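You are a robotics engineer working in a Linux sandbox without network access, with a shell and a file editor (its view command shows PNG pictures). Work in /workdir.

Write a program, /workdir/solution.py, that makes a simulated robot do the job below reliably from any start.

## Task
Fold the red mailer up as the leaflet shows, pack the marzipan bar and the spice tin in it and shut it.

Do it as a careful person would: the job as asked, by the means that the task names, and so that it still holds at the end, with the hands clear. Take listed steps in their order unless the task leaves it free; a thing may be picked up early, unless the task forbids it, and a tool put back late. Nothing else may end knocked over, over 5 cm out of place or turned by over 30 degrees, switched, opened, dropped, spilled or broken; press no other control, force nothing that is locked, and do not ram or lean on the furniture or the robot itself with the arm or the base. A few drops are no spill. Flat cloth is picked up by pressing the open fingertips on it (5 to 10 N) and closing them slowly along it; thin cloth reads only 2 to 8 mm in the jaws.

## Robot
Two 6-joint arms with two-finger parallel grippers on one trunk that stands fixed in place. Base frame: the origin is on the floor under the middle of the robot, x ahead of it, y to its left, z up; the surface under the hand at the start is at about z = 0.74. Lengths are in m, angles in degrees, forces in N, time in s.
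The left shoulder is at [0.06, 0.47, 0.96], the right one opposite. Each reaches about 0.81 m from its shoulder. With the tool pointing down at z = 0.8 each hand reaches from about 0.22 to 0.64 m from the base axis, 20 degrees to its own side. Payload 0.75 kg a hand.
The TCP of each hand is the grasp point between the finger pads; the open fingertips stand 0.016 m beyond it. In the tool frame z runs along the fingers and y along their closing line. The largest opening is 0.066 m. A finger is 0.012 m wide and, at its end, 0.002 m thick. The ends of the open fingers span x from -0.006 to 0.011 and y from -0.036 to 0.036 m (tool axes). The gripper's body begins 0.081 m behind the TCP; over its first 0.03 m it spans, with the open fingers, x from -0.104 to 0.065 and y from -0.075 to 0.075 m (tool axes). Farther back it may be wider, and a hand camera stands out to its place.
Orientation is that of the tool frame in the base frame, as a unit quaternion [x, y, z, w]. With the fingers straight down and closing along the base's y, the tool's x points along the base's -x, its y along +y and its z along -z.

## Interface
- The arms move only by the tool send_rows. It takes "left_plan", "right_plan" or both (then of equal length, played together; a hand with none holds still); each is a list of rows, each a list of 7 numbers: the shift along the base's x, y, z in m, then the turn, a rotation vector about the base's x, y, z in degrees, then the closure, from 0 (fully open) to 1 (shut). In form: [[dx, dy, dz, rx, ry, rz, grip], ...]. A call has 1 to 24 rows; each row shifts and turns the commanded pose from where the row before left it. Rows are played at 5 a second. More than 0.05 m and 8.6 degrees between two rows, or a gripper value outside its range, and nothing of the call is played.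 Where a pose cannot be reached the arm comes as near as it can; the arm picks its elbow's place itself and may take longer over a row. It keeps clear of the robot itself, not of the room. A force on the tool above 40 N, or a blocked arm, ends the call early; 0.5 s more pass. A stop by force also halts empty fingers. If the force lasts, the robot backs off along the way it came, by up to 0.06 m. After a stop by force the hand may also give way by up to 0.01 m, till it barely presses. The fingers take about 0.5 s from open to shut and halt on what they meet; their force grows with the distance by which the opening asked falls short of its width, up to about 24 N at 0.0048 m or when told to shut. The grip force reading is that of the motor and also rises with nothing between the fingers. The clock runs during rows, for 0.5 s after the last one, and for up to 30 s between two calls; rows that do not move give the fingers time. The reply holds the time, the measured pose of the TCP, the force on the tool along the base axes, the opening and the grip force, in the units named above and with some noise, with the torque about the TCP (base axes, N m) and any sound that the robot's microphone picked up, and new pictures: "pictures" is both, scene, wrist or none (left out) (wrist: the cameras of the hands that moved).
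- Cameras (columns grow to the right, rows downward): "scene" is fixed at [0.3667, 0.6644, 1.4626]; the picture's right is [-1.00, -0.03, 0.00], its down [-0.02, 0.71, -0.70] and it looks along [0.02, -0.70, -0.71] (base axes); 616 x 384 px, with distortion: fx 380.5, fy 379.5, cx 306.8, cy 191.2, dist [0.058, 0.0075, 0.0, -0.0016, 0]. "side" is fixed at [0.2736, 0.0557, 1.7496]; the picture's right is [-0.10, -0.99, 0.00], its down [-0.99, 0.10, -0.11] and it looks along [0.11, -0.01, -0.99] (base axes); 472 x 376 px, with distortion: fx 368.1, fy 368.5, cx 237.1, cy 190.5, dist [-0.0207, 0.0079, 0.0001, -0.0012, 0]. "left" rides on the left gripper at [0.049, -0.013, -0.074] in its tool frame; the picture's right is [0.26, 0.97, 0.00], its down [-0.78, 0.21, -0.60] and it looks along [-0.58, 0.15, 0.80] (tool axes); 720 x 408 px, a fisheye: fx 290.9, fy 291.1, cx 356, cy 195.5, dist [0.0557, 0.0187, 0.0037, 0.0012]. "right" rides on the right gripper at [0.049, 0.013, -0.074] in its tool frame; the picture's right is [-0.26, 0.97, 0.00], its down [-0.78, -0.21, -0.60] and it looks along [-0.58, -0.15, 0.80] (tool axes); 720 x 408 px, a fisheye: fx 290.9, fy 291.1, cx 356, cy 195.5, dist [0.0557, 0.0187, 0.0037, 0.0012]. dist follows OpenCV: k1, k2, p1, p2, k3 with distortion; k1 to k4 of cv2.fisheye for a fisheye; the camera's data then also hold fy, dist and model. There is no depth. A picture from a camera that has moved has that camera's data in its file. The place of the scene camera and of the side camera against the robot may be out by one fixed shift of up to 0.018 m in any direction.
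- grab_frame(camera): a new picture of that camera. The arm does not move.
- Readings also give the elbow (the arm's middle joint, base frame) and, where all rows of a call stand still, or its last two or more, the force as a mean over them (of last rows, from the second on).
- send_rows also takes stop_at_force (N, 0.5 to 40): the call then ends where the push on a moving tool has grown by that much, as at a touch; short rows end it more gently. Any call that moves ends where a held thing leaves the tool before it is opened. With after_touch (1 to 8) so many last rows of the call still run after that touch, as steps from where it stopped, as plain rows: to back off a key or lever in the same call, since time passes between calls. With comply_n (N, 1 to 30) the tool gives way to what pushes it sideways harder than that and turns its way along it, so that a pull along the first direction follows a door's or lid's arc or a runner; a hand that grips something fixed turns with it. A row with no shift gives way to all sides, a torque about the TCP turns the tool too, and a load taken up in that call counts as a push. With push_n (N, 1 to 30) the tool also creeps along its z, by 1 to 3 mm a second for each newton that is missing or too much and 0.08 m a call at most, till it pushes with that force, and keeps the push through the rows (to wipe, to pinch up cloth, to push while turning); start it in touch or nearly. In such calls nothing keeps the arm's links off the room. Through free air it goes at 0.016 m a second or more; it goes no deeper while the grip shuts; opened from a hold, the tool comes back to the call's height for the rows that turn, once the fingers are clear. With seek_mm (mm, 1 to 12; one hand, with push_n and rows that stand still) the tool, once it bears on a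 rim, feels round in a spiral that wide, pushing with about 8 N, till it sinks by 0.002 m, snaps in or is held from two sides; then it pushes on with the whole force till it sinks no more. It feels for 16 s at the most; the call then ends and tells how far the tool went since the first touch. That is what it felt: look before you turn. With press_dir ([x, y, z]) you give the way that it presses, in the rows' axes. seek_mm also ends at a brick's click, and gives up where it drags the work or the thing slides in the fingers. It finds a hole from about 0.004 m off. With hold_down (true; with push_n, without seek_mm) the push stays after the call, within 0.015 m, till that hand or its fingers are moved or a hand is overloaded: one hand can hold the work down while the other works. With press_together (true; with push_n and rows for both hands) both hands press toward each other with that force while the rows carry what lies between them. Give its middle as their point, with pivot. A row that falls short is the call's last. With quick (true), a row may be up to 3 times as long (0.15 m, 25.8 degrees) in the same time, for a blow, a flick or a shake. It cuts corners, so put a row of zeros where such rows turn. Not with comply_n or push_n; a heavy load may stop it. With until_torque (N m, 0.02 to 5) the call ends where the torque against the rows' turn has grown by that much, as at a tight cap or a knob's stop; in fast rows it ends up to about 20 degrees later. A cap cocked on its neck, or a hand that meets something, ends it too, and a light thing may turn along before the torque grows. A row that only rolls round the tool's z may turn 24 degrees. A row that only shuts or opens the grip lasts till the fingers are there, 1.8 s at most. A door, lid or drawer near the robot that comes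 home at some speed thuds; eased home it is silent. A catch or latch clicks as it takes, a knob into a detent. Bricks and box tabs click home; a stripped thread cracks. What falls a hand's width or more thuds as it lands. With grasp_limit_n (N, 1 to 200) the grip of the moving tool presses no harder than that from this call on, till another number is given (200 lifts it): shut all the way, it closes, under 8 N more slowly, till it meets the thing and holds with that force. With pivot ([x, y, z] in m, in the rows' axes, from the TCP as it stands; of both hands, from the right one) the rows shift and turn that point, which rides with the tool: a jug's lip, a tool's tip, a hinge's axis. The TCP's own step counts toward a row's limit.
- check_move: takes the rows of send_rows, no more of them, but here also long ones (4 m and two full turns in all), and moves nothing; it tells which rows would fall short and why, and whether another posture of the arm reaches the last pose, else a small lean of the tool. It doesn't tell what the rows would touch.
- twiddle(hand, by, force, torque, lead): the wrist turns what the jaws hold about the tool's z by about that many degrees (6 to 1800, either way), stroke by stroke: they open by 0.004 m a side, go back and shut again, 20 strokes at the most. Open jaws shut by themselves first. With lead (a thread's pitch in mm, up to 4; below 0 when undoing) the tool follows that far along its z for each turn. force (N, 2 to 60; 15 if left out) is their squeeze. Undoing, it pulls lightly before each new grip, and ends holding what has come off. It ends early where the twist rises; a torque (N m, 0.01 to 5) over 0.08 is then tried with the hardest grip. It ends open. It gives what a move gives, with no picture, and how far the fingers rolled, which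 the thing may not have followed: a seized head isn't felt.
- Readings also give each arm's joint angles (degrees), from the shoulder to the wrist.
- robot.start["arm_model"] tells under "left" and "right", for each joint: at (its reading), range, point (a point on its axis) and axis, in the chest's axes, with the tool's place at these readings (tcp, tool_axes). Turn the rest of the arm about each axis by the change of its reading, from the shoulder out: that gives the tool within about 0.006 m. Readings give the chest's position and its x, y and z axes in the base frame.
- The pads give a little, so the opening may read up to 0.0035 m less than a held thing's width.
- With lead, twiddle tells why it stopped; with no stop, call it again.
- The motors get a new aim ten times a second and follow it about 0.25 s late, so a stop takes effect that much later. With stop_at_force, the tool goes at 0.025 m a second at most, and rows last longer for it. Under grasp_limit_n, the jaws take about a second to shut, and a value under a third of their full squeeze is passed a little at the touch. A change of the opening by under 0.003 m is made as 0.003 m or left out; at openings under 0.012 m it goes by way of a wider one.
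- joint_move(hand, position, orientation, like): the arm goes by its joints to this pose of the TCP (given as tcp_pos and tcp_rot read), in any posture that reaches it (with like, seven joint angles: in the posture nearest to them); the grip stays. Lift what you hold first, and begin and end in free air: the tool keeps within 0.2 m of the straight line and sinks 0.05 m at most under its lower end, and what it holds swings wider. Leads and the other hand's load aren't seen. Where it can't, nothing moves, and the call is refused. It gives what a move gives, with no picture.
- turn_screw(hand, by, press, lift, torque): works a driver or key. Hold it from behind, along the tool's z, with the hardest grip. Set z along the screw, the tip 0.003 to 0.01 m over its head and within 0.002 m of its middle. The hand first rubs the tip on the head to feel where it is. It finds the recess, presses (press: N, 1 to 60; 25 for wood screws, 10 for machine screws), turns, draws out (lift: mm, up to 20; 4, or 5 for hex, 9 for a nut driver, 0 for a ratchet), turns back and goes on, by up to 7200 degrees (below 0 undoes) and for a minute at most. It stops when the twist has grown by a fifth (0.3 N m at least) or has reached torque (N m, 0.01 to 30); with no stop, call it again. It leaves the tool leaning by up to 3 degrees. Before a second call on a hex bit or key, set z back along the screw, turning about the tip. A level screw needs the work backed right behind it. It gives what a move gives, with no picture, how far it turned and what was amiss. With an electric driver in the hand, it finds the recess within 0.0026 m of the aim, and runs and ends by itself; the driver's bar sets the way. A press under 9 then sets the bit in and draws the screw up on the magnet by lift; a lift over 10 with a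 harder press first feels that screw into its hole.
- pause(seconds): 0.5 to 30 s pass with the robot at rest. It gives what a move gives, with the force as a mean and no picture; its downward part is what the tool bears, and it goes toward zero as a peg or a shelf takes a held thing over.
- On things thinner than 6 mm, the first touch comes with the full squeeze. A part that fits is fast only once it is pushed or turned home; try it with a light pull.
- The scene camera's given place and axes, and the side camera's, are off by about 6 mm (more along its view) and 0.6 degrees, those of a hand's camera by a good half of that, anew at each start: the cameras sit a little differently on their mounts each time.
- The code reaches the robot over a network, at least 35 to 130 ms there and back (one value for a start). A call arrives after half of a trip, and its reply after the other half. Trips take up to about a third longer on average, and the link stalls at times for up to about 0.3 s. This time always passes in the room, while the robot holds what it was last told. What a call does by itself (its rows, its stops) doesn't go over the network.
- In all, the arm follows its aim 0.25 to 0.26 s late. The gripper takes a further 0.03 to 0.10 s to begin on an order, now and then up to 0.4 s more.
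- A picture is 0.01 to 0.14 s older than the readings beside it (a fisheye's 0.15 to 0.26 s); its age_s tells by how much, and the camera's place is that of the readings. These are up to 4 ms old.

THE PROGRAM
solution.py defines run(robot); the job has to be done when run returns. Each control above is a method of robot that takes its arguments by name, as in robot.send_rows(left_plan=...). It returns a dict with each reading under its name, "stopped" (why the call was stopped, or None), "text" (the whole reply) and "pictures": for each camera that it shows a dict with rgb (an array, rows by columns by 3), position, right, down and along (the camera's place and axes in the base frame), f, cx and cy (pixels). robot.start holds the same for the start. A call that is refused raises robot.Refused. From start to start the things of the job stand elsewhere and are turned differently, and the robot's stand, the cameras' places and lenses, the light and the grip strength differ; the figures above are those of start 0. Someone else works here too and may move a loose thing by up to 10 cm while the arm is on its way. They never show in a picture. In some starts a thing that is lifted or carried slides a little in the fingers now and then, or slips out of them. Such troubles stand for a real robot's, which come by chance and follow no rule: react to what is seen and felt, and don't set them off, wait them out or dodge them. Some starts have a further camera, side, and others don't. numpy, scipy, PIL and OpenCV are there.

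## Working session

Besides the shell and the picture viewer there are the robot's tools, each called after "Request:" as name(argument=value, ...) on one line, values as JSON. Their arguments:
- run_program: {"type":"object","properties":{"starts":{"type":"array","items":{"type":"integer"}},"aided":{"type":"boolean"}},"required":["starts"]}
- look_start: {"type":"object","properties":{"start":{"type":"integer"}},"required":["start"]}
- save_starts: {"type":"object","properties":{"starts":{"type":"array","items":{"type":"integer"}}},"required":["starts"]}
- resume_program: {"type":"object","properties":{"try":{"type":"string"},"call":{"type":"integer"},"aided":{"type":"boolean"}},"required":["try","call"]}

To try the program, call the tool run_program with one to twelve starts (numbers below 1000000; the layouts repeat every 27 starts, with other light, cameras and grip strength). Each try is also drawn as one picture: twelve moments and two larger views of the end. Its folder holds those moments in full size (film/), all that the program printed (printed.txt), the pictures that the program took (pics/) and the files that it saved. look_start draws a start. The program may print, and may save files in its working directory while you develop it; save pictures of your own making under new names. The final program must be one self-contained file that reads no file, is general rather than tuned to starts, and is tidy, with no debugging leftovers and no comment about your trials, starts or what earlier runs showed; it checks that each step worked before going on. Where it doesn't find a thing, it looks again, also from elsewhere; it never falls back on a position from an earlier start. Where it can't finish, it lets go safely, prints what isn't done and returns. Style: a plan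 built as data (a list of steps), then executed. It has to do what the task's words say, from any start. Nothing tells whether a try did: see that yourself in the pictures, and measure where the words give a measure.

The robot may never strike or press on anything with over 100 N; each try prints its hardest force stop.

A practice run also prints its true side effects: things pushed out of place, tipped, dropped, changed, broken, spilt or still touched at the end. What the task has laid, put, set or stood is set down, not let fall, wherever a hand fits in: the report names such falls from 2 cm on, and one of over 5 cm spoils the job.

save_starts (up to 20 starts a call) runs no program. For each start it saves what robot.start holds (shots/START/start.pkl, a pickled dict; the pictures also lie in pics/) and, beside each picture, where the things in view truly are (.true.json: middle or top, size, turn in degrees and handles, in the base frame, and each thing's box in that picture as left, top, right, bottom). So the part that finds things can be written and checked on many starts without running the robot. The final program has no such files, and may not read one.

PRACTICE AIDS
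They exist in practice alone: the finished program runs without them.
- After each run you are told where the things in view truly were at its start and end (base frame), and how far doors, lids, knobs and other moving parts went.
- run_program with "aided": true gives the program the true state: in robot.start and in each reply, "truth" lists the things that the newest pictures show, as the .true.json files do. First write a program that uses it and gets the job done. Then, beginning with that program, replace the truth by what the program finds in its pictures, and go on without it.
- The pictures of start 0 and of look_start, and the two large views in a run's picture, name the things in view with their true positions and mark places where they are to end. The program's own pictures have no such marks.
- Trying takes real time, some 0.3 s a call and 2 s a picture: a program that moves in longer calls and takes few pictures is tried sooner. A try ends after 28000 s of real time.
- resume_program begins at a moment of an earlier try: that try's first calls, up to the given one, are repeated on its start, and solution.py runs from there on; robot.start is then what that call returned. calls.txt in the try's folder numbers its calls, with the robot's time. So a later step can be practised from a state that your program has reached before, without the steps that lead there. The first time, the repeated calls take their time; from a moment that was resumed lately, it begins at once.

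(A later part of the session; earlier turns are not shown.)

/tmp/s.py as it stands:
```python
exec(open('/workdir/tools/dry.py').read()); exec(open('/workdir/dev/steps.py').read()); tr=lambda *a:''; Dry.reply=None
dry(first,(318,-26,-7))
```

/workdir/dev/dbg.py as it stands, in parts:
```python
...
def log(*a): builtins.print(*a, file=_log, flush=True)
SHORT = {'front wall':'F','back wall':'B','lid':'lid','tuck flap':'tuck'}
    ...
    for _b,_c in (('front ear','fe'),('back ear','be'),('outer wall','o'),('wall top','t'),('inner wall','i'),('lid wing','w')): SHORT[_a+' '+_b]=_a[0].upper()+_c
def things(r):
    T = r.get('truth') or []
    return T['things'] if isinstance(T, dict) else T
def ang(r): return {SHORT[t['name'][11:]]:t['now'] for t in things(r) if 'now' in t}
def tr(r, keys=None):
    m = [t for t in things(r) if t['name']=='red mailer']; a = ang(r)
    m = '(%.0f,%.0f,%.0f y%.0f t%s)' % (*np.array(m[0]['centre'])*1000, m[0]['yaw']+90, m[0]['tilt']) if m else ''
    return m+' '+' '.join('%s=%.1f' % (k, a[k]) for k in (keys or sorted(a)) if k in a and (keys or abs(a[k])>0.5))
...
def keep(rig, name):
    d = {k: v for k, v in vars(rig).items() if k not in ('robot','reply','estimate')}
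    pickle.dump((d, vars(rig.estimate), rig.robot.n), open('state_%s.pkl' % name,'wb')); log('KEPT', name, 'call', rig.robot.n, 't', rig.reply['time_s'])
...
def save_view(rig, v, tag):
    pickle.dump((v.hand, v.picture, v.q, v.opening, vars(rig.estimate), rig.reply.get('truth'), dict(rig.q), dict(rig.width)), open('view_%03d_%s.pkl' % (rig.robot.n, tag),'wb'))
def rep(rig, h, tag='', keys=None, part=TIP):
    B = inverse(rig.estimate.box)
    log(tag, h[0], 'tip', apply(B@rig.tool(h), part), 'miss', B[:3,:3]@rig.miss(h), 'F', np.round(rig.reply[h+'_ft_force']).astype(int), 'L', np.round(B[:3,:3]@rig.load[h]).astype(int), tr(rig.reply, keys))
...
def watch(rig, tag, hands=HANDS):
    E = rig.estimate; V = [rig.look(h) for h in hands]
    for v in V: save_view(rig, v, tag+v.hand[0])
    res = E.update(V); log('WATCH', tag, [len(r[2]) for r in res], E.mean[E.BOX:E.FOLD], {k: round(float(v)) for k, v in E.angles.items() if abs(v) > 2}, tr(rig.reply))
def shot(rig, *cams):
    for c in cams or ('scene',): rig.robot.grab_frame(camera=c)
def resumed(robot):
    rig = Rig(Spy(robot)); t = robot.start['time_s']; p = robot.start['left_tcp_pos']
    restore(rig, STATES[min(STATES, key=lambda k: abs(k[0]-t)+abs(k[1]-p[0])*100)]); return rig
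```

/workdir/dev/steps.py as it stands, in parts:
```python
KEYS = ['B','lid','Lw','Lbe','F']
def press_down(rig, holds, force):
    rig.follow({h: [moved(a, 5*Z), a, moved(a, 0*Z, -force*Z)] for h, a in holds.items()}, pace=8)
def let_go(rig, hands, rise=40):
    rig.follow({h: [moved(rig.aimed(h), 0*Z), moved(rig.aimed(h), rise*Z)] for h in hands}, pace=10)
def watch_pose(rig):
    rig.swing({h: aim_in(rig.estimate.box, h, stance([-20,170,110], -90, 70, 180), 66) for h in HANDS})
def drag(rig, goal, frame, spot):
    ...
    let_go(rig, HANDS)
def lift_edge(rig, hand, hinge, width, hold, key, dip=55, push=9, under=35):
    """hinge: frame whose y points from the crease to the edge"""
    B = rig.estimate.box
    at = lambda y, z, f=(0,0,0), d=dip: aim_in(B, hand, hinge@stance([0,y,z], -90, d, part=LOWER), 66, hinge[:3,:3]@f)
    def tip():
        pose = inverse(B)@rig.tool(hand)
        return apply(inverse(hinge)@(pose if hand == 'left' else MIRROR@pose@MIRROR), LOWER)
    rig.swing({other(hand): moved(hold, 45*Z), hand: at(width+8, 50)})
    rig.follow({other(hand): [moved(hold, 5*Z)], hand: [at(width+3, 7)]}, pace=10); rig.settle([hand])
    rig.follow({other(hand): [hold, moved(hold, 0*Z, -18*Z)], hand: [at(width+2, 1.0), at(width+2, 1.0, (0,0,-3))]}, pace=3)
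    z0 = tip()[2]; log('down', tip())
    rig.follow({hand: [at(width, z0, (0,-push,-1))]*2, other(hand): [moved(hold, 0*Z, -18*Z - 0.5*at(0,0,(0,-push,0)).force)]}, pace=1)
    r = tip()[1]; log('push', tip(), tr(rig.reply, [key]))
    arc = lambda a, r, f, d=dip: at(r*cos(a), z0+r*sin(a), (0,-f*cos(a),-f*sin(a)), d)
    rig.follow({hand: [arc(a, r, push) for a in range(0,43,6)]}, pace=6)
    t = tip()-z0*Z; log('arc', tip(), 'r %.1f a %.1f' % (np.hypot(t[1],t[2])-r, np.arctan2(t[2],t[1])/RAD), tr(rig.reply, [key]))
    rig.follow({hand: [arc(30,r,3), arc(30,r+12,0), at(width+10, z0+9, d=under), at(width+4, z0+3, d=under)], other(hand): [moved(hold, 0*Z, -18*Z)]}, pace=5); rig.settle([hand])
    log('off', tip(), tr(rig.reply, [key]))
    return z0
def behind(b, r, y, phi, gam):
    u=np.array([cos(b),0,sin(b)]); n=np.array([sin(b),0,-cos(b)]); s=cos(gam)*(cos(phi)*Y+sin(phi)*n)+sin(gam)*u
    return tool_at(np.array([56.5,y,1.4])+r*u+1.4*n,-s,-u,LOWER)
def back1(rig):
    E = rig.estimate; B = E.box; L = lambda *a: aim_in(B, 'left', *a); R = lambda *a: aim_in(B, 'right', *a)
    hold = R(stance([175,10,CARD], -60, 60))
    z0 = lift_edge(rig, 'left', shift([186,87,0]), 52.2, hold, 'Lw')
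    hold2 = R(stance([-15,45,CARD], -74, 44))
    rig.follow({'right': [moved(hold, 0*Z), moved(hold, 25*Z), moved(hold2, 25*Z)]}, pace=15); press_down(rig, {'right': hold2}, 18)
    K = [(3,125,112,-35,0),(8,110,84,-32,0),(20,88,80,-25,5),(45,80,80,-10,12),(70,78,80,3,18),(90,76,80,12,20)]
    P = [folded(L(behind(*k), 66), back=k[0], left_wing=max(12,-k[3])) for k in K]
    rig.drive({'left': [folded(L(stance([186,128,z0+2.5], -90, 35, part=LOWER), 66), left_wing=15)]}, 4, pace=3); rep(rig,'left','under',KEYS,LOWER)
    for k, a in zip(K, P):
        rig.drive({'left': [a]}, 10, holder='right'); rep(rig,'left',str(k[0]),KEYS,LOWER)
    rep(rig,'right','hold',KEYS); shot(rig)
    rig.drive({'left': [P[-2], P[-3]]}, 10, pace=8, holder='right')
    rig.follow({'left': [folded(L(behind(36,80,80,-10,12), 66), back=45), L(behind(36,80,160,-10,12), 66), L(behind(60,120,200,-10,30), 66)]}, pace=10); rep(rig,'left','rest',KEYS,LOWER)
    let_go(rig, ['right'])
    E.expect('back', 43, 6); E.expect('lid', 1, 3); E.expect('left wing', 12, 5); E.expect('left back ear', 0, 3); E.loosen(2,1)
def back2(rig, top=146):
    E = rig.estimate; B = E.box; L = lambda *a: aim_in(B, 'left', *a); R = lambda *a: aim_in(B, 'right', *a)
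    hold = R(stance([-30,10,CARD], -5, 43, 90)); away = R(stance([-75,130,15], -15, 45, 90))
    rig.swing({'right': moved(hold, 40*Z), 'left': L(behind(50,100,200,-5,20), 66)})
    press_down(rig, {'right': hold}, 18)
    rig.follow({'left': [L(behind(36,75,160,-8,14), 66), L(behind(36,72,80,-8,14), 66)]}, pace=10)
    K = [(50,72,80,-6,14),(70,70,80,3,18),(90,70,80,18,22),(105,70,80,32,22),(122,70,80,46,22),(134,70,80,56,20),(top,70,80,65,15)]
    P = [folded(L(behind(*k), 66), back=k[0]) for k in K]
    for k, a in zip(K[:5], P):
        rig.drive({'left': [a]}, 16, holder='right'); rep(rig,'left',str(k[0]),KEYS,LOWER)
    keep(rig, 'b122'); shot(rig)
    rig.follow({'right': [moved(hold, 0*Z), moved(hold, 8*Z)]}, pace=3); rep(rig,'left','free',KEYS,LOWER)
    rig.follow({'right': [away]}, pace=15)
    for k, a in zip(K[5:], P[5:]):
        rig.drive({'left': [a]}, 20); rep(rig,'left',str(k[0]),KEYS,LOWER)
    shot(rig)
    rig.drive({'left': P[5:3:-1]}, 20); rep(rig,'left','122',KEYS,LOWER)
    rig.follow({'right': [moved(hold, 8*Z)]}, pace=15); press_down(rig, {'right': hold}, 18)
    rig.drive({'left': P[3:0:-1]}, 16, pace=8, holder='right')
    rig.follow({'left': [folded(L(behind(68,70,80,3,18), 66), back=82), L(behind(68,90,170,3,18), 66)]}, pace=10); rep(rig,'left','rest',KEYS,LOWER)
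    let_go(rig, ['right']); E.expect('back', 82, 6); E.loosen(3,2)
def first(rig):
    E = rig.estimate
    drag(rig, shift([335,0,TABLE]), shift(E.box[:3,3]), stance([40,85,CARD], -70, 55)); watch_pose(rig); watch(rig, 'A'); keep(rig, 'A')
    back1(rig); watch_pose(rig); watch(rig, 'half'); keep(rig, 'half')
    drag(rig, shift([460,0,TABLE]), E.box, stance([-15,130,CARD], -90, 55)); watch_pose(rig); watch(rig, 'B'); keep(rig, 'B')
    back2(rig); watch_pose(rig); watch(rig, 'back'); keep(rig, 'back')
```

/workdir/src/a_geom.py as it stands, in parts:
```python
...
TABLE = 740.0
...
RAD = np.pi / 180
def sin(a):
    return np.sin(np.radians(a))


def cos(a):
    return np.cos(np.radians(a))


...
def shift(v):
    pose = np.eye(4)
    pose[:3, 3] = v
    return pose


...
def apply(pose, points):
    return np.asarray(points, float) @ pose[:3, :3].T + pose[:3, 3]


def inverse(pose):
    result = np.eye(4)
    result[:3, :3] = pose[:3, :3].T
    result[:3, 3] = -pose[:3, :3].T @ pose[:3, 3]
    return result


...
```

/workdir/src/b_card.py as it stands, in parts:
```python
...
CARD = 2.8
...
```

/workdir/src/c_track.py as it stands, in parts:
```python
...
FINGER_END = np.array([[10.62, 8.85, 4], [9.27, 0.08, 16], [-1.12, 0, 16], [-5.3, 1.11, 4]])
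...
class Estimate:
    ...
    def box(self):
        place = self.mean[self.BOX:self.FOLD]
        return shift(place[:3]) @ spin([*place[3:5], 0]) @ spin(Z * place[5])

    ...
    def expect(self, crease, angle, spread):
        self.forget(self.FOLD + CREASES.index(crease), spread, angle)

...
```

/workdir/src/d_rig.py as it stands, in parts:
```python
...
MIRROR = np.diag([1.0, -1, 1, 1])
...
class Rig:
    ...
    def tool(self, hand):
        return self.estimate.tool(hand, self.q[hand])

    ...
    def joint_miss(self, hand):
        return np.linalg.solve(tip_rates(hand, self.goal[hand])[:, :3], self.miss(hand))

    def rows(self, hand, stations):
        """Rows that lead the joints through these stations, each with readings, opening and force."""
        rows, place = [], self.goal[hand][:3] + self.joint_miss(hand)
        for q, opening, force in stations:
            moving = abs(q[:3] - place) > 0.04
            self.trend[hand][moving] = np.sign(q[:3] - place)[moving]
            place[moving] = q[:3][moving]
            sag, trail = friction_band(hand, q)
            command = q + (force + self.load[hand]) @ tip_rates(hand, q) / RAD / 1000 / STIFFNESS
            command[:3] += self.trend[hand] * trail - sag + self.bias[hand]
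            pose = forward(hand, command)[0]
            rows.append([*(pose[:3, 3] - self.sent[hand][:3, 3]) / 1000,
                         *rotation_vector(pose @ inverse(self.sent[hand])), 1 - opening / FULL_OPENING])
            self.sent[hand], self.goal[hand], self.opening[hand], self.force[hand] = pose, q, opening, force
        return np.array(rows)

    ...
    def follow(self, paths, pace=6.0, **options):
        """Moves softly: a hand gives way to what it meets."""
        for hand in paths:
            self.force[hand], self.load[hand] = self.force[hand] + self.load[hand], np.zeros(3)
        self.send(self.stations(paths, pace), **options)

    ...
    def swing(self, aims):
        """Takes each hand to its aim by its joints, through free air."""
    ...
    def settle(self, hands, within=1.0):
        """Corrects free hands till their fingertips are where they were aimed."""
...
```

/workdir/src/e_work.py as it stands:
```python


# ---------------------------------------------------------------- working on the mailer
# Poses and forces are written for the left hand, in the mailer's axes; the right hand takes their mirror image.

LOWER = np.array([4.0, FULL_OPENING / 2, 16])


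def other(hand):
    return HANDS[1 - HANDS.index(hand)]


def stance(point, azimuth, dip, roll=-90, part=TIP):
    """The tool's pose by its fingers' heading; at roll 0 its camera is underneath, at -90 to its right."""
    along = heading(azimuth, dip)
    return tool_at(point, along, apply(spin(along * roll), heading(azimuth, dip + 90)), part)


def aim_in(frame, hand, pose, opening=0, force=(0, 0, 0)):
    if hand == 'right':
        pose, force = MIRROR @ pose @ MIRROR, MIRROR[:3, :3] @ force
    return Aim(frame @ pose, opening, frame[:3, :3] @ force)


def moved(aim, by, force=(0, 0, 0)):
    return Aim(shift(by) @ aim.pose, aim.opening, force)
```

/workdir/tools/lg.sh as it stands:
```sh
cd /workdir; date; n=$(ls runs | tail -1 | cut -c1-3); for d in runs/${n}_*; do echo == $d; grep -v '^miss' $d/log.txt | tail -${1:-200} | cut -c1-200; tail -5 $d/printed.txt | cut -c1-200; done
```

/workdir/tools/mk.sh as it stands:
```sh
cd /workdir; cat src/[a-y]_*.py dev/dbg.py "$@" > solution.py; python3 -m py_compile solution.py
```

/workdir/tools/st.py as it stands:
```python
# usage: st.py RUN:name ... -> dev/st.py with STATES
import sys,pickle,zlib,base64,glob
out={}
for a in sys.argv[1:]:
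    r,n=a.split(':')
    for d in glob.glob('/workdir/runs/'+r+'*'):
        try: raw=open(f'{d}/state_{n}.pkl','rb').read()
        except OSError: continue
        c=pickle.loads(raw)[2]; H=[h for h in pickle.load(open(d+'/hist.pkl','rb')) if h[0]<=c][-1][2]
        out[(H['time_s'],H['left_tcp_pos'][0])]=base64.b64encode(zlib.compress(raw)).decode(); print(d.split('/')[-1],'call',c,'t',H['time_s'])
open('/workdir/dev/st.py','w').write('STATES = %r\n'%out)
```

Request:
run_program(starts=[24,20], aided=true)

```text
start 24: the program ran to its end; ended at 246 s after 199 calls; force stops 0; side effects: none; picture: runs/016_start24/film.png
truly, at the start (base frame, m): red mailer middle [0.298, -0.027, 0.741], turned -99.0 degrees; marzipan bar middle [0.441, 0.357, 0.749], turned 18.0 degrees; red mailer inside top [0.302, -0.028, 0.743], turned -99.0 degrees; spice tin middle [0.348, -0.334, 0.749], turned -141.0 degrees; red mailer right outer wall middle [0.278, -0.156, 0.741], turned to -0.0 degrees (shut 90.0, open 0.0); red mailer right wall top middle [0.273, -0.19, 0.741], turned to 0.0 degrees (shut 90.0, open 0.0); red mailer left front ear middle [0.231, 0.105, 0.741], turned to -0.0 degrees (shut 90.0, open 0.0); red mailer left wall top middle [0.324, 0.136, 0.741], turned to 0.0 degrees (shut 90.0, open 0.0); red mailer right back ear middle [0.365, -0.159, 0.741], turned to 0.0 degrees (shut 90.0, open 0.0); red mailer left outer wall middle [0.318, 0.101, 0.741], turned to -0.0 degrees (shut 90.0, open 0.0); red mailer right inner wall middle [0.267, -0.224, 0.741], turned to 0.0 degrees (shut 90.0, open 0.0); red mailer left inner wall middle [0.329, 0.169, 0.741], turned to 0.0 degrees (shut 90.0, open 0.0); red mailer right front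 ear middle [0.194, -0.132, 0.741], turned to -0.0 degrees (shut 90.0, open 0.0); red mailer left back ear middle [0.403, 0.078, 0.741], turned to 0.0 degrees (shut 90.0, open 0.0); red mailer right lid wing middle [0.454, -0.163, 0.741], turned to 0.0 degrees (shut 90.0, open 0.0); red mailer back wall middle [0.385, -0.041, 0.741], turned to -0.0 degrees (shut 90.0, open 0.0)
truly, at the end (base frame, m): red mailer middle [0.302, -0.028, 0.742], turned -98.0 degrees; marzipan bar middle [0.441, 0.357, 0.749], turned 18.0 degrees; red mailer inside top [0.306, -0.028, 0.743], turned -98.0 degrees; spice tin middle [0.348, -0.334, 0.749], turned -141.0 degrees; red mailer right lid wing middle [0.46, -0.161, 0.742], turned to 1.1 degrees (shut 90.0, open 0.0); red mailer lid middle [0.475, -0.052, 0.741], turned to 0.0 degrees (shut 90.0, open 0.0); red mailer left lid wing middle [0.49, 0.057, 0.742], turned to 0.2 degrees (shut 90.0, open 0.0); red mailer back wall middle [0.389, -0.04, 0.742], turned to -0.0 degrees (shut 90.0, open 0.0); red mailer tuck flap middle [0.557, -0.063, 0.742], turned to 0.1 degrees (shut 90.0, open 0.0); red mailer right back ear middle [0.371, -0.159, 0.742], turned to 0.1 degrees (shut 90.0, open 0.0); red mailer left back ear middle [0.404, 0.079, 0.742], turned to 0.1 degrees (shut 90.0, open 0.0); red mailer right outer wall middle [0.284, -0.157, 0.742], turned to -0.0 degrees (shut 90.0, open 0.0); red mailer left outer wall middle [0.32, 0.101, 0.742], turned to 0.0 degrees (shut 90.0, open 0.0); red mailer right wall top middle [0.279, -0.191, 0.742], turned to -0.0 degrees (shut 90.0, open 0.0); red mailer right inner wall middle [0.274, -0.225, 0.742], turned to -0.0 degrees (shut 90.0, open 0.0); red mailer left wall top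 middle [0.325, 0.136, 0.742], turned to -0.0 degrees (shut 90.0, open 0.0)
truly, parts that move: red mailer right outer wall turns from 90 (shut) to 0 (open) degrees: -0 at the start, -0 to -0 on the way, -0 at the end; red mailer right wall top turns from 90 (shut) to 0 (open) degrees: 0 at the start, 0 to 0 on the way, -0 at the end; red mailer left front ear turns from 90 (shut) to 0 (open) degrees: -0 at the start, -0 to -0 on the way, -0 at the end; red mailer left wall top turns from 90 (shut) to 0 (open) degrees: 0 at the start, 0 to 0 on the way, -0 at the end; red mailer right back ear turns from 90 (shut) to 0 (open) degrees: 0 at the start, 0 to 0.1 on the way, 0.1 at the end; red mailer left outer wall turns from 90 (shut) to 0 (open) degrees: -0 at the start, -0 to -0 on the way, 0 at the end; red mailer right inner wall turns from 90 (shut) to 0 (open) degrees: 0 at the start, 0 to 0 on the way, -0 at the end; red mailer left inner wall turns from 90 (shut) to 0 (open) degrees: 0 at the start, 0 to 0 on the way, -0 at the end

start 20: the program ran to its end; ended at 248 s after 198 calls; force stops 0; side effects: none; picture: runs/016_start20/film.png
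truly, at the start (base frame, m): red mailer middle [0.353, 0.016, 0.741], turned -94.0 degrees; marzipan bar middle [0.4, 0.388, 0.749], turned -38.0 degrees; red mailer inside top [0.357, 0.016, 0.743], turned -94.0 degrees; spice tin middle [0.433, -0.27, 0.749], turned -153.0 degrees; red mailer right back ear middle [0.43, -0.11, 0.741], turned to 0.0 degrees (shut 90.0, open 0.0); red mailer right outer wall middle [0.343, -0.113, 0.741], turned to -0.0 degrees (shut 90.0, open 0.0); red mailer right wall top middle [0.341, -0.148, 0.741], turned to 0.0 degrees (shut 90.0, open 0.0); red mailer right inner wall middle [0.338, -0.182, 0.741], turned to 0.0 degrees (shut 90.0, open 0.0); red mailer right lid wing middle [0.519, -0.107, 0.741], turned to 0.0 degrees (shut 90.0, open 0.0); red mailer right front ear middle [0.258, -0.097, 0.741], turned to -0.0 degrees (shut 90.0, open 0.0); red mailer back wall middle [0.441, 0.01, 0.741], turned to -0.0 degrees (shut 90.0, open 0.0); red mailer lid middle [0.527, 0.003, 0.741], turned to -0.0 degrees (shut 90.0, open 0.0); red mailer front wall middle [0.265, 0.023, 0.741], turned to 0.0 degrees (shut 90.0, open 0.0); red mailer left outer wall middle [0.362, 0.146, 0.741], turned to -0.0 degrees (shut 90.0, open 0.0); red mailer left front ear middle [0.275, 0.142, 0.741], turned to -0.0 degrees (shut 90.0, open 0.0); red mailer left wall top middle [0.365, 0.181, 0.741], turned to 0.0 degrees (shut 90.0, open 0.0)
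truly, at the end (base frame, m): red mailer middle [0.358, 0.016, 0.742], turned -94.0 degrees; marzipan bar middle [0.4, 0.388, 0.749], turned -38.0 degrees; red mailer inside top [0.362, 0.015, 0.743], turned -94.0 degrees; spice tin middle [0.433, -0.27, 0.749], turned -153.0 degrees; red mailer right lid wing middle [0.525, -0.106, 0.742], turned to 0.7 degrees (shut 90.0, open 0.0); red mailer lid middle [0.532, 0.005, 0.741], turned to 0.0 degrees (shut 90.0, open 0.0); red mailer left lid wing middle [0.54, 0.115, 0.742], turned to 1.3 degrees (shut 90.0, open 0.0); red mailer back wall middle [0.446, 0.01, 0.741], turned to -0.0 degrees (shut 90.0, open 0.0); red mailer tuck flap middle [0.615, -0.001, 0.742], turned to 0.1 degrees (shut 90.0, open 0.0); red mailer right back ear middle [0.437, -0.11, 0.742], turned to 0.1 degrees (shut 90.0, open 0.0); red mailer left back ear middle [0.452, 0.13, 0.742], turned to 0.1 degrees (shut 90.0, open 0.0); red mailer left outer wall middle [0.366, 0.145, 0.742], turned to 0.0 degrees (shut 90.0, open 0.0); red mailer right outer wall middle [0.35, -0.114, 0.742], turned to 0.0 degrees (shut 90.0, open 0.0); red mailer right wall top middle [0.347, -0.149, 0.742], turned to -0.0 degrees (shut 90.0, open 0.0); red mailer left wall top middle [0.369, 0.18, 0.742], turned to -0.0 degrees (shut 90.0, open 0.0); red mailer right inner wall middle [0.345, -0.183, 0.742], turned to -0.0 degrees (shut 90.0, open 0.0)
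truly, parts that move: red mailer right back ear turns from 90 (shut) to 0 (open) degrees: 0 at the start, 0 to 0.1 on the way, 0.1 at the end; red mailer right outer wall turns from 90 (shut) to 0 (open) degrees: -0 at the start, -0 to -0 on the way, 0 at the end; red mailer right wall top turns from 90 (shut) to 0 (open) degrees: 0 at the start, 0 to 0 on the way, -0 at the end; red mailer right inner wall turns from 90 (shut) to 0 (open) degrees: 0 at the start, 0 to 0 on the way, -0 at the end; red mailer right lid wing turns from 90 (shut) to 0 (open) degrees: 0 at the start, 0 to 11.6 on the way, 0.7 at the end; red mailer right front ear turns from 90 (shut) to 0 (open) degrees: -0 at the start, -0 to -0 on the way, -0 at the end; red mailer back wall turns from 90 (shut) to 0 (open) degrees: -0 at the start, -0 to -0 on the way, -0 at the end; red mailer lid turns from 90 (shut) to 0 (open) degrees: -0 at the start, -0 to -0 on the way, 0 at the end
```

```bash
sh /workdir/tools/lg.sh
```

```text
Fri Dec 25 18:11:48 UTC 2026
== runs/016_start20
[213, 218, 248, 177, 212, 224, 134, 152] [0.28, 0.19, 0.29, 0.18, 0.39, 0.3, 0.12, 0.15] [355.3 19.6 740.0 0.0 -0.0 -3.8] (353,16,741 y-4 t0) 
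KEPT cal call 12 t 14.5
l 33 2 1 [2.7 53.2 1.9] [2.1 50.8 2.7] [-2.8 40.8 13.9] a0 0.0 edge 1.0 finger 11.2 (353,16,742 y-4 
l 33 4 1 [1.5 54.3 1.6] [2.8 50.5 4.4] [-7.4 33.1 12.5] a0 1.0 edge -0.1 finger 8.2 (353,16,742 y-4 
l 33 4 4 [-0.1 56.3 1.6] [0.1 56.1 1.7] [-7.5 40.6 13.6] a0 0.9 edge 0.0 finger 11.9 (353,16,742 y-4 
l 33 7 4 [0.4 54.7 1.4] [1.3 51.0 1.9] [1.5 49.8 11.7] a0 0.9 edge 7.7 finger 9.8 (353,16,742 y-4 
l 55 2 1 [2.5 51.4 1.3] [3.6 51.3 2.5] [-4.2 38.1 15.0] a0 0.0 edge 0.3 finger 12.5 (353,16,742 y-4 
l 55 4 1 [1.6 55.5 1.4] [0.3 51.1 1.3] [-9.3 32.0 13.4] a0 0.3 edge 0.6 finger 12.1 (353,16,742 y-4 
l 55 4 4 [1.4 55.0 1.3] [2.1 53.8 1.2] [-10.0 35.9 10.3] a0 1.0 edge -0.1 finger 9.1 (353,16,742 y-4 
l 55 7 4 [0.6 53.9 1.4] [-0.1 51.1 1.5] [2.0 49.1 13.1] a0 0.9 edge 11.2 finger 11.6 (354,17,742 y-5 
l 75 2 1 [0.9 54.6 0.7] [0.8 54.5 0.7] [-0.6 45.9 16.4] a0 0.0 edge 1.3 finger 15.7 (354,17,742 y-5 
l 75 4 1 [2.0 53.4 0.7] [1.7 50.3 0.5] [3.4 49.0 10.2] a0 1.4 edge 9.3 finger 9.7 (355,18,742 y-5 
l 75 4 4 [0.6 54.2 0.8] [0.8 52.1 0.6] [0.2 49.1 9.8] a0 1.2 edge 8.8 finger 9.2 (355,18,742 y-5 
l 75 7 4 [-0.2 54.4 0.5] [0.3 50.1 0.4] [0.5 49.1 8.2] a0 1.3 edge 7.5 finger 7.9 (355,18,742 y-5 
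r 33 2 1 [0.5 54.1 1.4] [0.7 53.5 1.5] [-5.6 46.9 14.8] a0 0.3 edge 0.0 finger 13.3 (356,19,742 y-5 
r 33 4 1 [-0.7 54.0 1.3] [2.2 53.5 1.7] [-12.1 38.1 13.3] a0 0.3 edge 0.3 finger 11.6 (356,19,742 y-5 
r 33 4 4 [3.2 54.0 1.1] [3.0 53.6 1.3] [2.1 52.2 12.6] a0 0.6 edge 8.8 finger 11.3 (356,19,742 y-5 
r 33 7 4 [0.5 54.4 1.0] [2.0 53.4 1.5] [1.8 52.4 10.9] a0 0.0 edge 8.0 finger 9.4 (356,19,742 y-5 
r 55 2 1 [0.8 54.8 0.9] [0.9 53.1 0.9] [-6.0 45.8 11.5] a0 0.8 edge -0.1 finger 10.6 (356,19,742 y-5 
r 55 4 1 [0.3 54.1 0.9] [0.7 53.0 1.1] [-12.3 38.0 13.9] a0 0.7 edge 0.1 finger 12.8 (356,18,742 y-5 
r 55 4 4 [-1.1 54.4 0.7] [-0.7 52.9 1.0] [-2.7 46.5 12.4] a0 0.8 edge -0.5 finger 11.5 (356,18,742 y-5 
r 55 7 4 [-0.9 53.5 0.8] [0.9 52.8 1.1] [-18.5 27.7 12.2] a0 0.0 edge 0.8 finger 11.1 (356,18,742 y-5 
r 75 2 1 [-0.8 55.3 0.1] [0.1 53.8 0.2] [-2.8 46.7 14.3] a0 0.9 edge 0.3 finger 14.0 (356,18,742 y-5 
r 75 4 1 [-1.1 54.0 0.3] [-0.9 52.7 0.3] [1.8 51.2 8.2] a0 0.0 edge 7.6 finger 7.8 (358,17,742 y-4 
r 75 4 4 [-0.4 54.5 0.4] [0.1 52.2 0.5] [0.4 50.9 10.0] a0 1.3 edge 9.3 finger 9.5 (358,17,742 y-4 
r 75 7 4 [-1.3 55.4 0.2] [-1.0 51.7 0.4] [0.4 50.4 9.2] a0 1.1 edge 8.6 finger 8.8 (358,16,742 y-4 
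KEPT lifts call 198 t 247.6
== runs/016_start24
[209, 224, 236, 205, 223, 198, 130, 154] [0.35, 0.22, 0.28, 0.2, 0.49, 0.19, 0.16, 0.17] [294.5 -22.2 740.0 -0.0 -0.0 -8.7] (298,-27,741 y-9 t0) 
KEPT cal call 12 t 14.2
l 33 2 1 [-0.4 53.8 1.7] [-0.1 53.6 1.9] [-4.6 43.3 12.8] a0 0.0 edge 1.1 finger 10.9 (299,-27,742 y-9
l 33 4 1 [-1.1 54.2 1.8] [0.1 52.9 2.4] [-10.9 36.0 12.8] a0 1.2 edge 0.2 finger 10.5 (299,-27,742 y-9
l 33 4 4 [0.0 54.5 1.5] [0.0 54.2 1.6] [-1.0 52.2 11.0] a0 1.4 edge 5.3 finger 9.4 (299,-27,742 y-9
l 33 7 4 [0.0 54.5 1.6] [-0.1 54.1 1.8] [-1.7 51.5 13.1] a0 0.0 edge 9.2 finger 11.3 (299,-27,742 y-9
l 55 2 1 [-0.2 54.2 1.3] [-0.3 52.9 1.3] [0.4 52.0 10.7] a0 1.2 edge -0.8 finger 9.5 (299,-27,742 y-9
l 55 4 1 [0.9 54.4 1.1] [1.3 52.4 1.4] [-13.1 35.0 10.6] a0 0.0 edge 0.1 finger 9.2 (299,-27,742 y-9
l 55 4 4 [-0.5 54.4 1.1] [-0.5 54.2 1.3] [-9.9 35.4 13.1] a0 0.1 edge 1.1 finger 11.8 (299,-27,742 y-9
l 55 7 4 [-0.6 54.9 1.1] [0.1 52.7 1.2] [-0.1 51.9 8.0] a0 1.3 edge 6.1 finger 6.8 (299,-27,742 y-9
l 75 2 1 [1.4 52.3 2.9] [1.5 52.0 2.8] [-4.2 40.4 14.5] a0 -0.0 edge 0.0 finger 11.7 (299,-27,742 y-9
l 75 4 1 [1.0 54.1 0.2] [0.3 52.7 0.2] [0.5 52.2 8.0] a0 0.0 edge 7.0 finger 7.9 (299,-27,742 y-9
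l 75 4 4 [-0.2 53.7 0.3] [-0.2 52.8 0.3] [0.7 51.9 8.3] a0 1.3 edge 7.4 finger 8.0 (299,-26,742 y-9
l 75 7 4 [1.3 52.0 2.7] [1.4 51.1 2.5] [-11.9 19.5 20.8] a0 -0.1 edge 0.1 finger 18.3 (299,-26,742 y-9
r 33 2 1 [-1.4 53.2 1.1] [0.5 51.9 1.2] [-3.6 46.4 12.5] a0 0.3 edge 0.0 finger 11.3 (300,-26,742 y-9
r 33 4 1 [0.2 52.3 1.1] [0.6 51.6 1.8] [-1.1 50.9 11.2] a0 0.0 edge 7.8 finger 9.4 (300,-26,742 y-9
r 33 4 4 [1.0 54.3 0.8] [1.9 53.1 1.0] [-4.4 44.2 13.6] a0 1.3 edge -0.4 finger 12.7 (300,-26,742 y-9
r 33 7 4 [-0.5 53.6 0.9] [-0.4 51.5 1.3] [-0.3 50.1 12.5] a0 0.9 edge 8.9 finger 11.2 (300,-26,742 y-9
r 55 2 1 [0.3 54.0 1.0] [-0.4 51.7 1.2] [-1.2 46.1 13.9] a0 1.2 edge -1.0 finger 12.7 (300,-26,742 y-9
r 55 4 1 [-0.5 53.8 0.8] [-0.9 51.3 1.0] [-4.1 41.4 14.8] a0 0.1 edge 1.0 finger 13.8 (300,-26,742 y-9
r 55 4 4 [0.1 54.6 0.5] [0.1 54.3 0.6] [-5.5 46.7 12.1] a0 1.2 edge -0.5 finger 11.4 (300,-26,742 y-9
r 55 7 4 [1.3 53.7 0.8] [-0.5 51.2 0.9] [-9.5 32.6 17.0] a0 0.0 edge 0.4 finger 16.2 (300,-26,742 y-9
r 75 2 1 [0.5 53.5 -0.1] [-0.1 51.1 0.0] [2.0 49.8 8.0] a0 0.4 edge 7.2 finger 7.9 (301,-27,742 y-8
r 75 4 1 [0.7 53.7 0.2] [-0.3 50.6 0.3] [0.0 49.4 9.6] a0 1.2 edge 9.0 finger 9.3 (301,-27,742 y-8
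r 75 4 4 [-1.1 54.9 0.2] [-1.1 54.5 0.1] [-1.4 49.9 10.4] a0 0.9 edge 8.6 finger 10.3 (301,-27,742 y-8
r 75 7 4 [-1.3 54.3 0.1] [-1.9 50.2 0.1] [-0.0 48.7 8.7] a0 0.0 edge 8.2 finger 8.6 (302,-28,742 y-8
KEPT lifts call 199 t 245.8
```

```bash
cd /workdir
python3 - <<'P'
s=open('/workdir/dev/steps.py').read()
a=s.index('def lift_edge'); b=s.index('def behind')
s=s[:a]+'''def lift_edge(rig, hand, hinge, width, hold, key, dip=76, push=6.5, under=35, most=48):
    """hinge: frame whose y points from the crease to the edge"""
    B = rig.estimate.box
    at = lambda y, z, f=(0,0,0), d=dip: aim_in(B, hand, hinge@stance([0,y,z], -90, d, part=LOWER), 66, hinge[:3,:3]@f)
    def tip():
        pose = inverse(B)@rig.tool(hand)
        return apply(inverse(hinge)@(pose if hand == 'left' else MIRROR@pose@MIRROR), LOWER)
    rig.swing({other(hand): moved(hold, 45*Z), hand: at(width+8, 50)})
    rig.follow({other(hand): [moved(hold, 5*Z)], hand: [at(width+3.5, 6)]}, pace=10); rig.settle([hand])
    rig.follow({other(hand): [hold, moved(hold, 0*Z, -HOLD*Z)], hand: [at(width+3, 0.5), at(width+3, 0.5, (0,0,-3))]}, pace=3)
    z0 = tip()[2]; log('down', tip())
    rig.follow({hand: [at(width, z0, (0,-push,-1.5))]*2}, pace=1)
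    r = tip()[1]; log('push', tip(), tr(rig.reply, [key]))
    arc = lambda a, r, f, d=dip: at(r*cos(a), z0+r*sin(a), (0,-f*cos(a),-f*sin(a)), d)
    rig.follow({hand: [arc(a, r, push) for a in np.linspace(0,most,8)]}, pace=6)
    t = tip()-z0*Z; a = np.arctan2(t[2],t[1])/RAD; log('arc', tip(), 'r %.1f a %.1f' % (np.hypot(t[1],t[2])-r, a), tr(rig.reply, [key]))
    rig.follow({hand: [arc(a*.7,r,3), arc(a*.6,r+10,0), at(width+10, z0+12, d=under), at(width+4, z0+4, d=under)]}, pace=6); rig.settle([hand])
    log('off', tip(), tr(rig.reply, [key]))
    return z0+1
'''+s[b:]
s=s.replace("hold2}, 18)","hold2}, HOLD)").replace("hold}, 18)","hold}, HOLD)").replace("KEYS = [","HOLD = 12\nKEYS = [")
s=s.replace("hold = R(stance([175,10,CARD], -60, 60))","hold = R(stance([175,45,CARD], -60, 55))")
s=s.replace("def first(rig):\n    E = rig.estimate\n    drag(rig, shift([335,0,TABLE]), shift(E.box[:3,3]), stance([40,85,CARD], -70, 55)); watch_pose(rig); watch(rig, 'A'); keep(rig, 'A')\n","def square(rig):\n    E = rig.estimate\n    drag(rig, shift([335,0,TABLE]), shift(E.box[:3,3]), stance([40,85,CARD], -70, 55)); watch_pose(rig); watch(rig, 'A'); keep(rig, 'A')\ndef first(rig):\n    E = rig.estimate\n")
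open('/workdir/dev/steps.py','w').write(s)
s=open('/workdir/dev/dbg.py').read()
s=s.replace("""    for v in V: save_view(rig, v, tag+v.hand[0])
    res""","""    for v in V: save_view(rig, v, tag+v.hand[0])
    for k, v in ang(rig.reply).items(): E.expect(LONG[k], v, 1.5)
    res""")
s=s.replace("def things(r):","LONG = {v: k.replace('front wall','front').replace('back wall','back').replace(' flap','').replace('outer wall','outer').replace('inner wall','inner').replace('wall top','top').replace('lid wing','wing') for k, v in SHORT.items()}\ndef things(r):")
open('/workdir/dev/dbg.py','w').write(s)
P
cat > dev/x4.py <<'E'
def run(robot):
    rig = resumed(robot); first(rig)
E
python3 /tmp/s.py | grep -v 'fing+/L[wb]\|fing+/Rb'; python3 tools/st.py 015_start5:A; sh tools/mk.sh dev/st.py dev/steps.py dev/x4.py; sed -n 19,23p runs/015_start5/calls.txt | cut -c1-150
```

```text
9  | r 451 53 45 12 32 | l 590!! 76 -12 70 -27 | 
10  | r 451 53 45 12 32 | l 591!! 75 -12 71 -27 | 
11  | r 451 53 45 12 32 | l 592!! 76 -12 73 -28 | 
12  | r 451 53 45 12 32 | l 594!! 76 -12 74 -28 | 
13  | r 451 53 45 12 32 | l 597!! 77 -12 75 -29 | 
14  | r 451 53 45 12 32 | l 599!! 78 -12 77 -30 | 
15  | r 451 53 45 12 32 | l 594!! 76 -12 74 -28 | 
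22  | r 320 44 160 26 -80 | l 535 69 -67 57 23 | r:eye/platform=4
23  | r 321 45 160 27 -81 | l 535 69 -67 57 23 | r:eye/platform=4
24  | r 321 45 160 27 -81 | l 535 69 -67 57 23 | r:eye/platform=4
25 Lwi15 | r 321 45 160 27 -81 | l 539 70 -67 57 21 | r:eye/platform=4
26 back3 Lwi35 | r 321 45 160 27 -81 | l 533 68 -69 53 24 | r:eye/platform=4
30 back70 Lwi12 | r 321 45 160 27 -81 | l 446 57 -91 68 119 | r:eye/platform=4
31 back90 Lwi12 | r 321 45 160 27 -81 | l 427 54 -88 66 141 | r:eye/platform=4 r:d405/Rwi=4
32 back70 Lwi12 | r 321 45 160 27 -81 | l 446 57 -91 68 119 | r:eye/platform=4
34 back45 | r 321 45 160 27 -81 | l 481 63 -93 66 81 | r:eye/platform=4
35  | r 321 45 160 27 -81 | l 457 60 -87 72 85 | r:eye/platform=4
36  | r 321 45 160 27 -81 | l 442 45 -67 68 91 | r:eye/platform=4
37  | r 321 45 160 27 -81 | l 442 45 -67 68 91 | r:eye/platform=4
47  | r 434 51 60 31 -13 | l 460 55 -51 42 17 | r:fing+/Rwi=-1 r:base+/Rwi=-1 r:rail/lid=1 r:rail/tuck=4 r:rail/Rwi=-1
48  | r 434 51 60 31 -13 | l 460 55 -51 42 17 | r:fing+/Rwi=-1 r:base+/Rwi=-1 r:rail/lid=1 r:rail/tuck=4 r:rail/Rwi=-1
49  | r 434 51 60 31 -13 | l 460 55 -51 42 17 | r:fing+/Rwi=-1 r:base+/Rwi=-1 r:rail/lid=1 r:rail/tuck=4 r:rail/Rwi=-1
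50  | r 434 51 60 31 -13 | l 460 55 -51 42 17 | r:fing+/Rwi=-1 r:base+/Rwi=-1 r:rail/lid=1 r:rail/tuck=4 r:rail/Rwi=-1
015_start5 call 21 t 31.1
19 31.1 s send_rows
20 31.2 s grab_frame
21 31.3 s grab_frame
22 35.9 s send_rows
23 37.5 s send_rows
```

```bash
cd /workdir && sed -i 's/dry(first,(318,-26,-7))/dry(first,(335,0,0))/' /tmp/s.py; python3 /tmp/s.py | grep -v 'fing+/L[wb]\|fing+/Rb' | cut -c1-150
```

```text
31 back90 Lwi12 | r 359 47 138 24 -67 | l 395 50 -93 64 147 | r:d405/Rwi=4
47  | r 446 53 55 37 -15 | l 446 53 -55 37 15 | l:rail/Lwi=5
48  | r 446 53 55 37 -15 | l 446 53 -55 37 15 | l:rail/Lwi=5
49  | r 446 53 55 37 -15 | l 446 53 -55 37 15 | l:rail/Lwi=5
50  | r 446 53 55 37 -15 | l 446 53 -55 37 15 | l:rail/Lwi=5
```

Request:
resume_program(try="015_start5", call=21, aided=true)

```text
start 5: the program ran to its end; ended at 173 s after 87 calls; force stops 0; side effects: none; picture: runs/017_start5/film.png
truly, at the start (base frame, m): red mailer middle [0.318, -0.026, 0.741], turned -97.0 degrees; marzipan bar middle [0.429, 0.366, 0.749], turned -18.0 degrees; red mailer inside top [0.322, -0.026, 0.743], turned -97.0 degrees; spice tin middle [0.493, -0.297, 0.749], turned 163.0 degrees; red mailer left wall top middle [0.337, 0.138, 0.741], turned to 0.0 degrees (shut 90.0, open 0.0); red mailer left outer wall middle [0.333, 0.103, 0.741], turned to -0.0 degrees (shut 90.0, open 0.0); red mailer left inner wall middle [0.341, 0.172, 0.741], turned to 0.0 degrees (shut 90.0, open 0.0); red mailer left front ear middle [0.246, 0.104, 0.741], turned to -0.0 degrees (shut 90.0, open 0.0); red mailer left back ear middle [0.418, 0.083, 0.741], turned to 0.0 degrees (shut 90.0, open 0.0); red mailer front wall middle [0.231, -0.015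, 0.741], turned to 0.0 degrees (shut 90.0, open 0.0); red mailer back wall middle [0.405, -0.036, 0.741], turned to -0.0 degrees (shut 90.0, open 0.0); red mailer left lid wing middle [0.504, 0.063, 0.741], turned to 0.0 degrees (shut 90.0, open 0.0); red mailer right outer wall middle [0.302, -0.155, 0.741], turned to -0.0 degrees (shut 90.0, open 0.0); red mailer right wall top middle [0.298, -0.189, 0.741], turned to 0.0 degrees (shut 90.0, open 0.0); red mailer right inner wall middle [0.294, -0.223, 0.741], turned to 0.0 degrees (shut 90.0, open 0.0); red mailer right back ear middle [0.389, -0.155, 0.741], turned to 0.0 degrees (shut 90.0, open 0.0)
truly, at the end (base frame, m): red mailer middle [0.309, -0.006, 0.742], turned -72.0 degrees; marzipan bar middle [0.429, 0.366, 0.749], turned -18.0 degrees; red mailer inside top [0.313, -0.005, 0.743], turned -72.0 degrees; spice tin middle [0.493, -0.297, 0.749], turned 163.0 degrees; red mailer left lid wing middle [0.404, 0.141, 0.822], turned to 10.4 degrees (shut 90.0, open 0.0); red mailer right lid wing middle [0.477, -0.067, 0.82], turned to 0.2 degrees (shut 90.0, open 0.0); red mailer right back ear middle [0.425, -0.094, 0.757], turned to 1.2 degrees (shut 90.0, open 0.0); red mailer right inner wall middle [0.372, -0.195, 0.745], turned to 0.0 degrees (shut 90.0, open 0.0); red mailer tuck flap middle [0.482, 0.051, 0.89], turned to 0.8 degrees (shut 90.0, open 0.0); red mailer right wall top middle [0.361, -0.163, 0.744], turned to 0.4 degrees (shut 90.0, open 0.0); red mailer left back ear middle [0.35, 0.134, 0.755], turned to -1.8 degrees (shut 90.0, open 0.0); red mailer lid middle [0.442, 0.038, 0.819], turned to 30.2 degrees (shut 90.0, open 0.0); red mailer right outer wall middle [0.35, -0.13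, 0.742], turned to 1.8 degrees (shut 90.0, open 0.0); red mailer back wall middle [0.389, 0.02, 0.757], turned to 28.9 degrees (shut 90.0, open 0.0); red mailer right front ear middle [0.265, -0.148, 0.743], turned to 1.4 degrees (shut 90.0, open 0.0); red mailer left outer wall middle [0.268, 0.117, 0.742], turned to -0.1 degrees (shut 90.0, open 0.0)
truly, parts that move: red mailer left wall top turns from 90 (shut) to 0 (open) degrees: 0 at the start, 0 to 0.4 on the way, 0.4 at the end; red mailer left outer wall turns from 90 (shut) to 0 (open) degrees: -0 at the start, -0.2 to 0.1 on the way, -0.1 at the end; red mailer left inner wall turns from 90 (shut) to 0 (open) degrees: 0 at the start, 0 to 0 on the way, 0 at the end; red mailer left front ear turns from 90 (shut) to 0 (open) degrees: -0 at the start, -0 to -0 on the way, 0 at the end; red mailer left back ear turns from 90 (shut) to 0 (open) degrees: 0 at the start, -13.9 to 0 on the way, -1.8 at the end; red mailer front wall turns from 90 (shut) to 0 (open) degrees: 0 at the start, 0 to 3.7 on the way, 1.1 at the end; red mailer back wall turns from 90 (shut) to 0 (open) degrees: -0 at the start, -0 to 86.9 on the way, 28.9 at the end; red mailer left lid wing turns from 90 (shut) to 0 (open) degrees: 0 at the start, 0 to 27 on the way, 10.4 at the end
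```

```bash
sh /workdir/tools/lg.sh
```

```text
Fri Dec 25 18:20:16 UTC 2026
== runs/017_start5
down [-0.9 56.0 -0.4]
push [-1.1 50.3 -0.4] (337,0,742 y-2 t0) Lw=0.1
arc [0.1 44.6 23.9] r 0.5 a 28.7 (337,1,742 y-3 t0) Lw=27.0
off [-0.6 55.5 4.5] (337,1,742 y-3 t0) Lw=9.9
under l tip [186.7 128.9 3.5] miss [0.8 1.0 0.5] F [-11 6 5] L [1 -1 -1] (337,0,741 y-3 t0) B=0.0 lid=0.1 Lw=10.2 Lbe=0.0 F=0.1
3 l tip [180.9 112.6 5.2] miss [-0.0 0.6 -1.3] F [16 -4 -9] L [1 -2 0] (337,1,741 y-3 t0) B=1.6 lid=0.3 Lw=16.0 Lbe=0.0 F=0.1
8 l tip [167.3 86.4 14.3] miss [1.8 2.5 -1.0] F [15 -4 -10] L [0 -3 0] (337,0,741 y-3 t0) B=6.6 lid=2.2 Lw=24.7 Lbe=0.0 F=0.1
20 l tip [143.0 82.6 30.3] miss [3.6 2.7 0.2] F [14 -3 -10] L [-3 -2 2] (335,0,743 y-2 t1) B=16.8 lid=4.5 Lw=17.6 Lbe=0.0 F=1.1
45 l tip [112.7 79.2 58.8] miss [-1.1 -0.5 2.1] F [11 -2 -11] L [-2 -3 0] (332,-1,741 y-1 t0) B=43.1 lid=4.5 Lw=10.8 Lbe=0.0 F=1.3
70 l tip [85.0 78.7 75.7] miss [0.6 -1.2 1.8] F [12 -4 -8] L [-3 -1 -2] (331,0,741 y-1 t0) B=64.2 lid=4.4 Lw=10.4 Lbe=0.0 F=1.3
90 l tip [55.3 78.8 76.1] miss [-2.5 -0.7 -0.4] F [9 -3 -11] L [-1 -4 -3] (310,3,742 y10 t0) B=63.8 lid=3.5 Lw=10.2 Lbe=0.0 F=1.1
hold r tip [-16.0 -44.1 2.9] miss [-1.0 0.9 0.1] F [-1 1 5] L [1 3 0] (310,3,742 y10 t0) B=63.8 lid=3.5 Lw=10.2 Lbe=0.0 F=1.1
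rest l tip [119.5 199.2 107.8] miss [2.1 -0.6 3.8] F [11 -3 -7] L [0 0 0] (311,1,741 y8 t0) B=28.1 lid=0.7 Lw=9.8 Lbe=0.0 F=1.0
WATCH half [3, 10] [336.6 0.7 740.0 -0.0 -0.0 -2.4] {'back': 43, 'left wing': 10} (311,1,742 y8 t0) Lw=9.8
KEPT half call 61 t 95.4
drag l tip [102.4 133.0 2.9] miss [-0.4 -0.9 0.1] F [-11 4 11] L [1 2 0] (428,2,741 y10 t0) B=25.0
drag r tip [113.0 -124.5 3.0] miss [-0.9 1.4 0.2] F [-13 -4 17] L [1 -5 0] (428,2,741 y10 t0) B=25.0
WATCH B [0, 17] [459.8 1.7 740.0 -0.0 -0.0 0.1] {'back': 43, 'left wing': 10} (428,1,742 y10 t0) Lw=9.8 Rt=0.6
KEPT B call 73 t 115.7
50 l tip [104.4 82.6 52.3] miss [1.0 2.8 -2.8] F [17 -5 -10] L [1 -2 2] (429,3,741 y10 t0) B=32.8 lid=-0.1 Lw=6.9 Lbe=0.0 F=0.9
70 l tip [85.7 81.5 68.9] miss [4.1 1.5 2.8] F [16 -5 -9] L [-3 0 1] (429,3,741 y10 t0) B=45.5 lid=1.3 Lw=5.3 Lbe=0.0 F=0.9
90 l tip [56.5 78.8 69.5] miss [-1.3 -0.9 -1.0] F [16 -6 -8] L [-2 -1 1] (429,3,741 y10 t0) B=61.2 lid=1.5 Lw=6.8 Lbe=0.0 F=0.9
105 l tip [40.6 80.5 69.0] miss [0.8 0.6 0.5] F [4 -2 -6] L [-3 0 0] (429,3,741 y10 t0) B=71.7 lid=1.9 Lw=6.8 Lbe=0.0 F=0.9
122 l tip [21.3 80.7 61.3] miss [0.3 0.8 0.7] F [17 -6 -6] L [-1 -3 -2] (429,3,741 y11 t0) B=86.6 lid=1.5 Lw=6.8 Lbe=0.0 F=0.9
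KEPT b122 call 87 t 141.0
free l tip [14.2 76.2 58.9] miss [-6.2 -3.2 -1.6] F [13 -5 -6] L [-1 -3 -2] (406,-8,744 y14 t2) B=66.0 lid=1.9 Lw=7.1 Lbe=-8.8 F=1.9
134 l tip [-1.8 71.0 51.2] miss [-10.8 -8.6 -0.4] F [13 -7 -4] L [1 -1 -2] (357,1,742 y-1 t0) B=66.3 lid=5.0 Lw=10.9 Lbe=-13.9
146 l tip [-0.7 81.3 39.2] miss [-0.2 1.5 -1.7] F [14 -8 -5] L [1 -2 -1] (313,-5,745 y4 t2) B=48.6 lid=1.9 Lw=10.3 Lbe=-3.4
122 l tip [20.0 79.3 59.7] miss [-0.4 -0.2 -1.2] F [-13 5 4] L [0 -1 1] (310,-5,742 y5 t0) B=40.6 lid=1.1 Lw=10.2 Lbe=-3.4
rest l tip [92.5 170.8 80.3] miss [1.3 0.9 -3.2] F [16 -3 -9] L [0 0 0] (328,46,754 y26 t8) B=17.2 lid=40.1 Lw=10.0 Lbe=-3.4 F=3.7
WATCH back [0, 0] [459.8 1.7 740.0 -0.0 -0.0 0.1] {'back': 29, 'lid': 30, 'left wing': 10} (309,-6,742 y18 t0) B=28.9 Lbe=-1.8 Lw=10.4 Rbe=1.2 Rfe=1.4 Ro=1.8 lid=30.2 tuck=0.8
KEPT back call 108 t 172.6
```

```bash
cd /workdir && python3 - <<'P'
s=open('/workdir/src/d_rig.py').read()
s=s.replace("rows, place = [], self.goal[hand][:3] + self.joint_miss(hand)","rows, place = [], self.goal[hand][:3] + self.joint_miss(hand) * (not self.force[hand].any())")
open('/workdir/src/d_rig.py','w').write(s)
s=open('/workdir/src/e_work.py').read()
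s+='''

def resting(x, y, azimuth, dip, roll=-45, height=CARD):
    """The pose of the shut fingers standing on a level face."""
    pose = stance([x, y, height], azimuth, dip, roll)
    return shift(Z * (height - apply(pose, FINGER_END[1:3])[:, 2].min())) @ pose
'''
open('/workdir/src/e_work.py','w').write(s)
P
cat > dev/x6.py <<'E'
def run(robot):
    rig = resumed(robot); B = rig.estimate.box; L = lambda *a: aim_in(B, 'left', *a); R = lambda *a: aim_in(B, 'right', *a)
    rig.swing({'left': L(stance([0,200,100], -90, 60))})
    for dip, roll in ((45,-45),(45,0),(60,-60),(45,-70)):
        hold = R(resting(0, 20, -85, dip, roll)); rig.swing({'right': moved(hold, 15*Z)})
        for f in (16, 24):
            try: press_down(rig, {'right': hold}, f)
            except Trouble as e: log(e)
            rep(rig, 'right', 'press %d %d %d' % (dip, roll, f), ['B']); let_go(rig, ['right'], 12); log('    up', tr(rig.reply, ['B']))
    hold = R(resting(0, 0, -85, 45, -45)); rig.swing({'right': moved(hold, 15*Z)}); press_down(rig, {'right': hold}, 20)
    a = L(resting(0, 130, -85, 55, -45)); rig.swing({'left': moved(a, 15*Z)}); press_down(rig, {'left': a}, 4)
    for f in (2, 4, 6, 8):
        rig.follow({'left': [moved(a, 0*Z, [0, -f, -4])]*2}); rep(rig, 'left', 'slide %d' % f, ['B'])
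    let_go(rig, ['left'], 15); let_go(rig, ['right'], 12); press_down(rig, {'right': hold}, 15)
    for f in (2, 4, 6, 8):
        rig.follow({'right': [moved(hold, 0*Z, [-0.7*f, 0.7*f, -15])]*2}); rep(rig, 'right', 'drag %d' % f, ['B'])
E
sh tools/mk.sh dev/st.py dev/steps.py dev/x6.py
```

```text
(no output)
```

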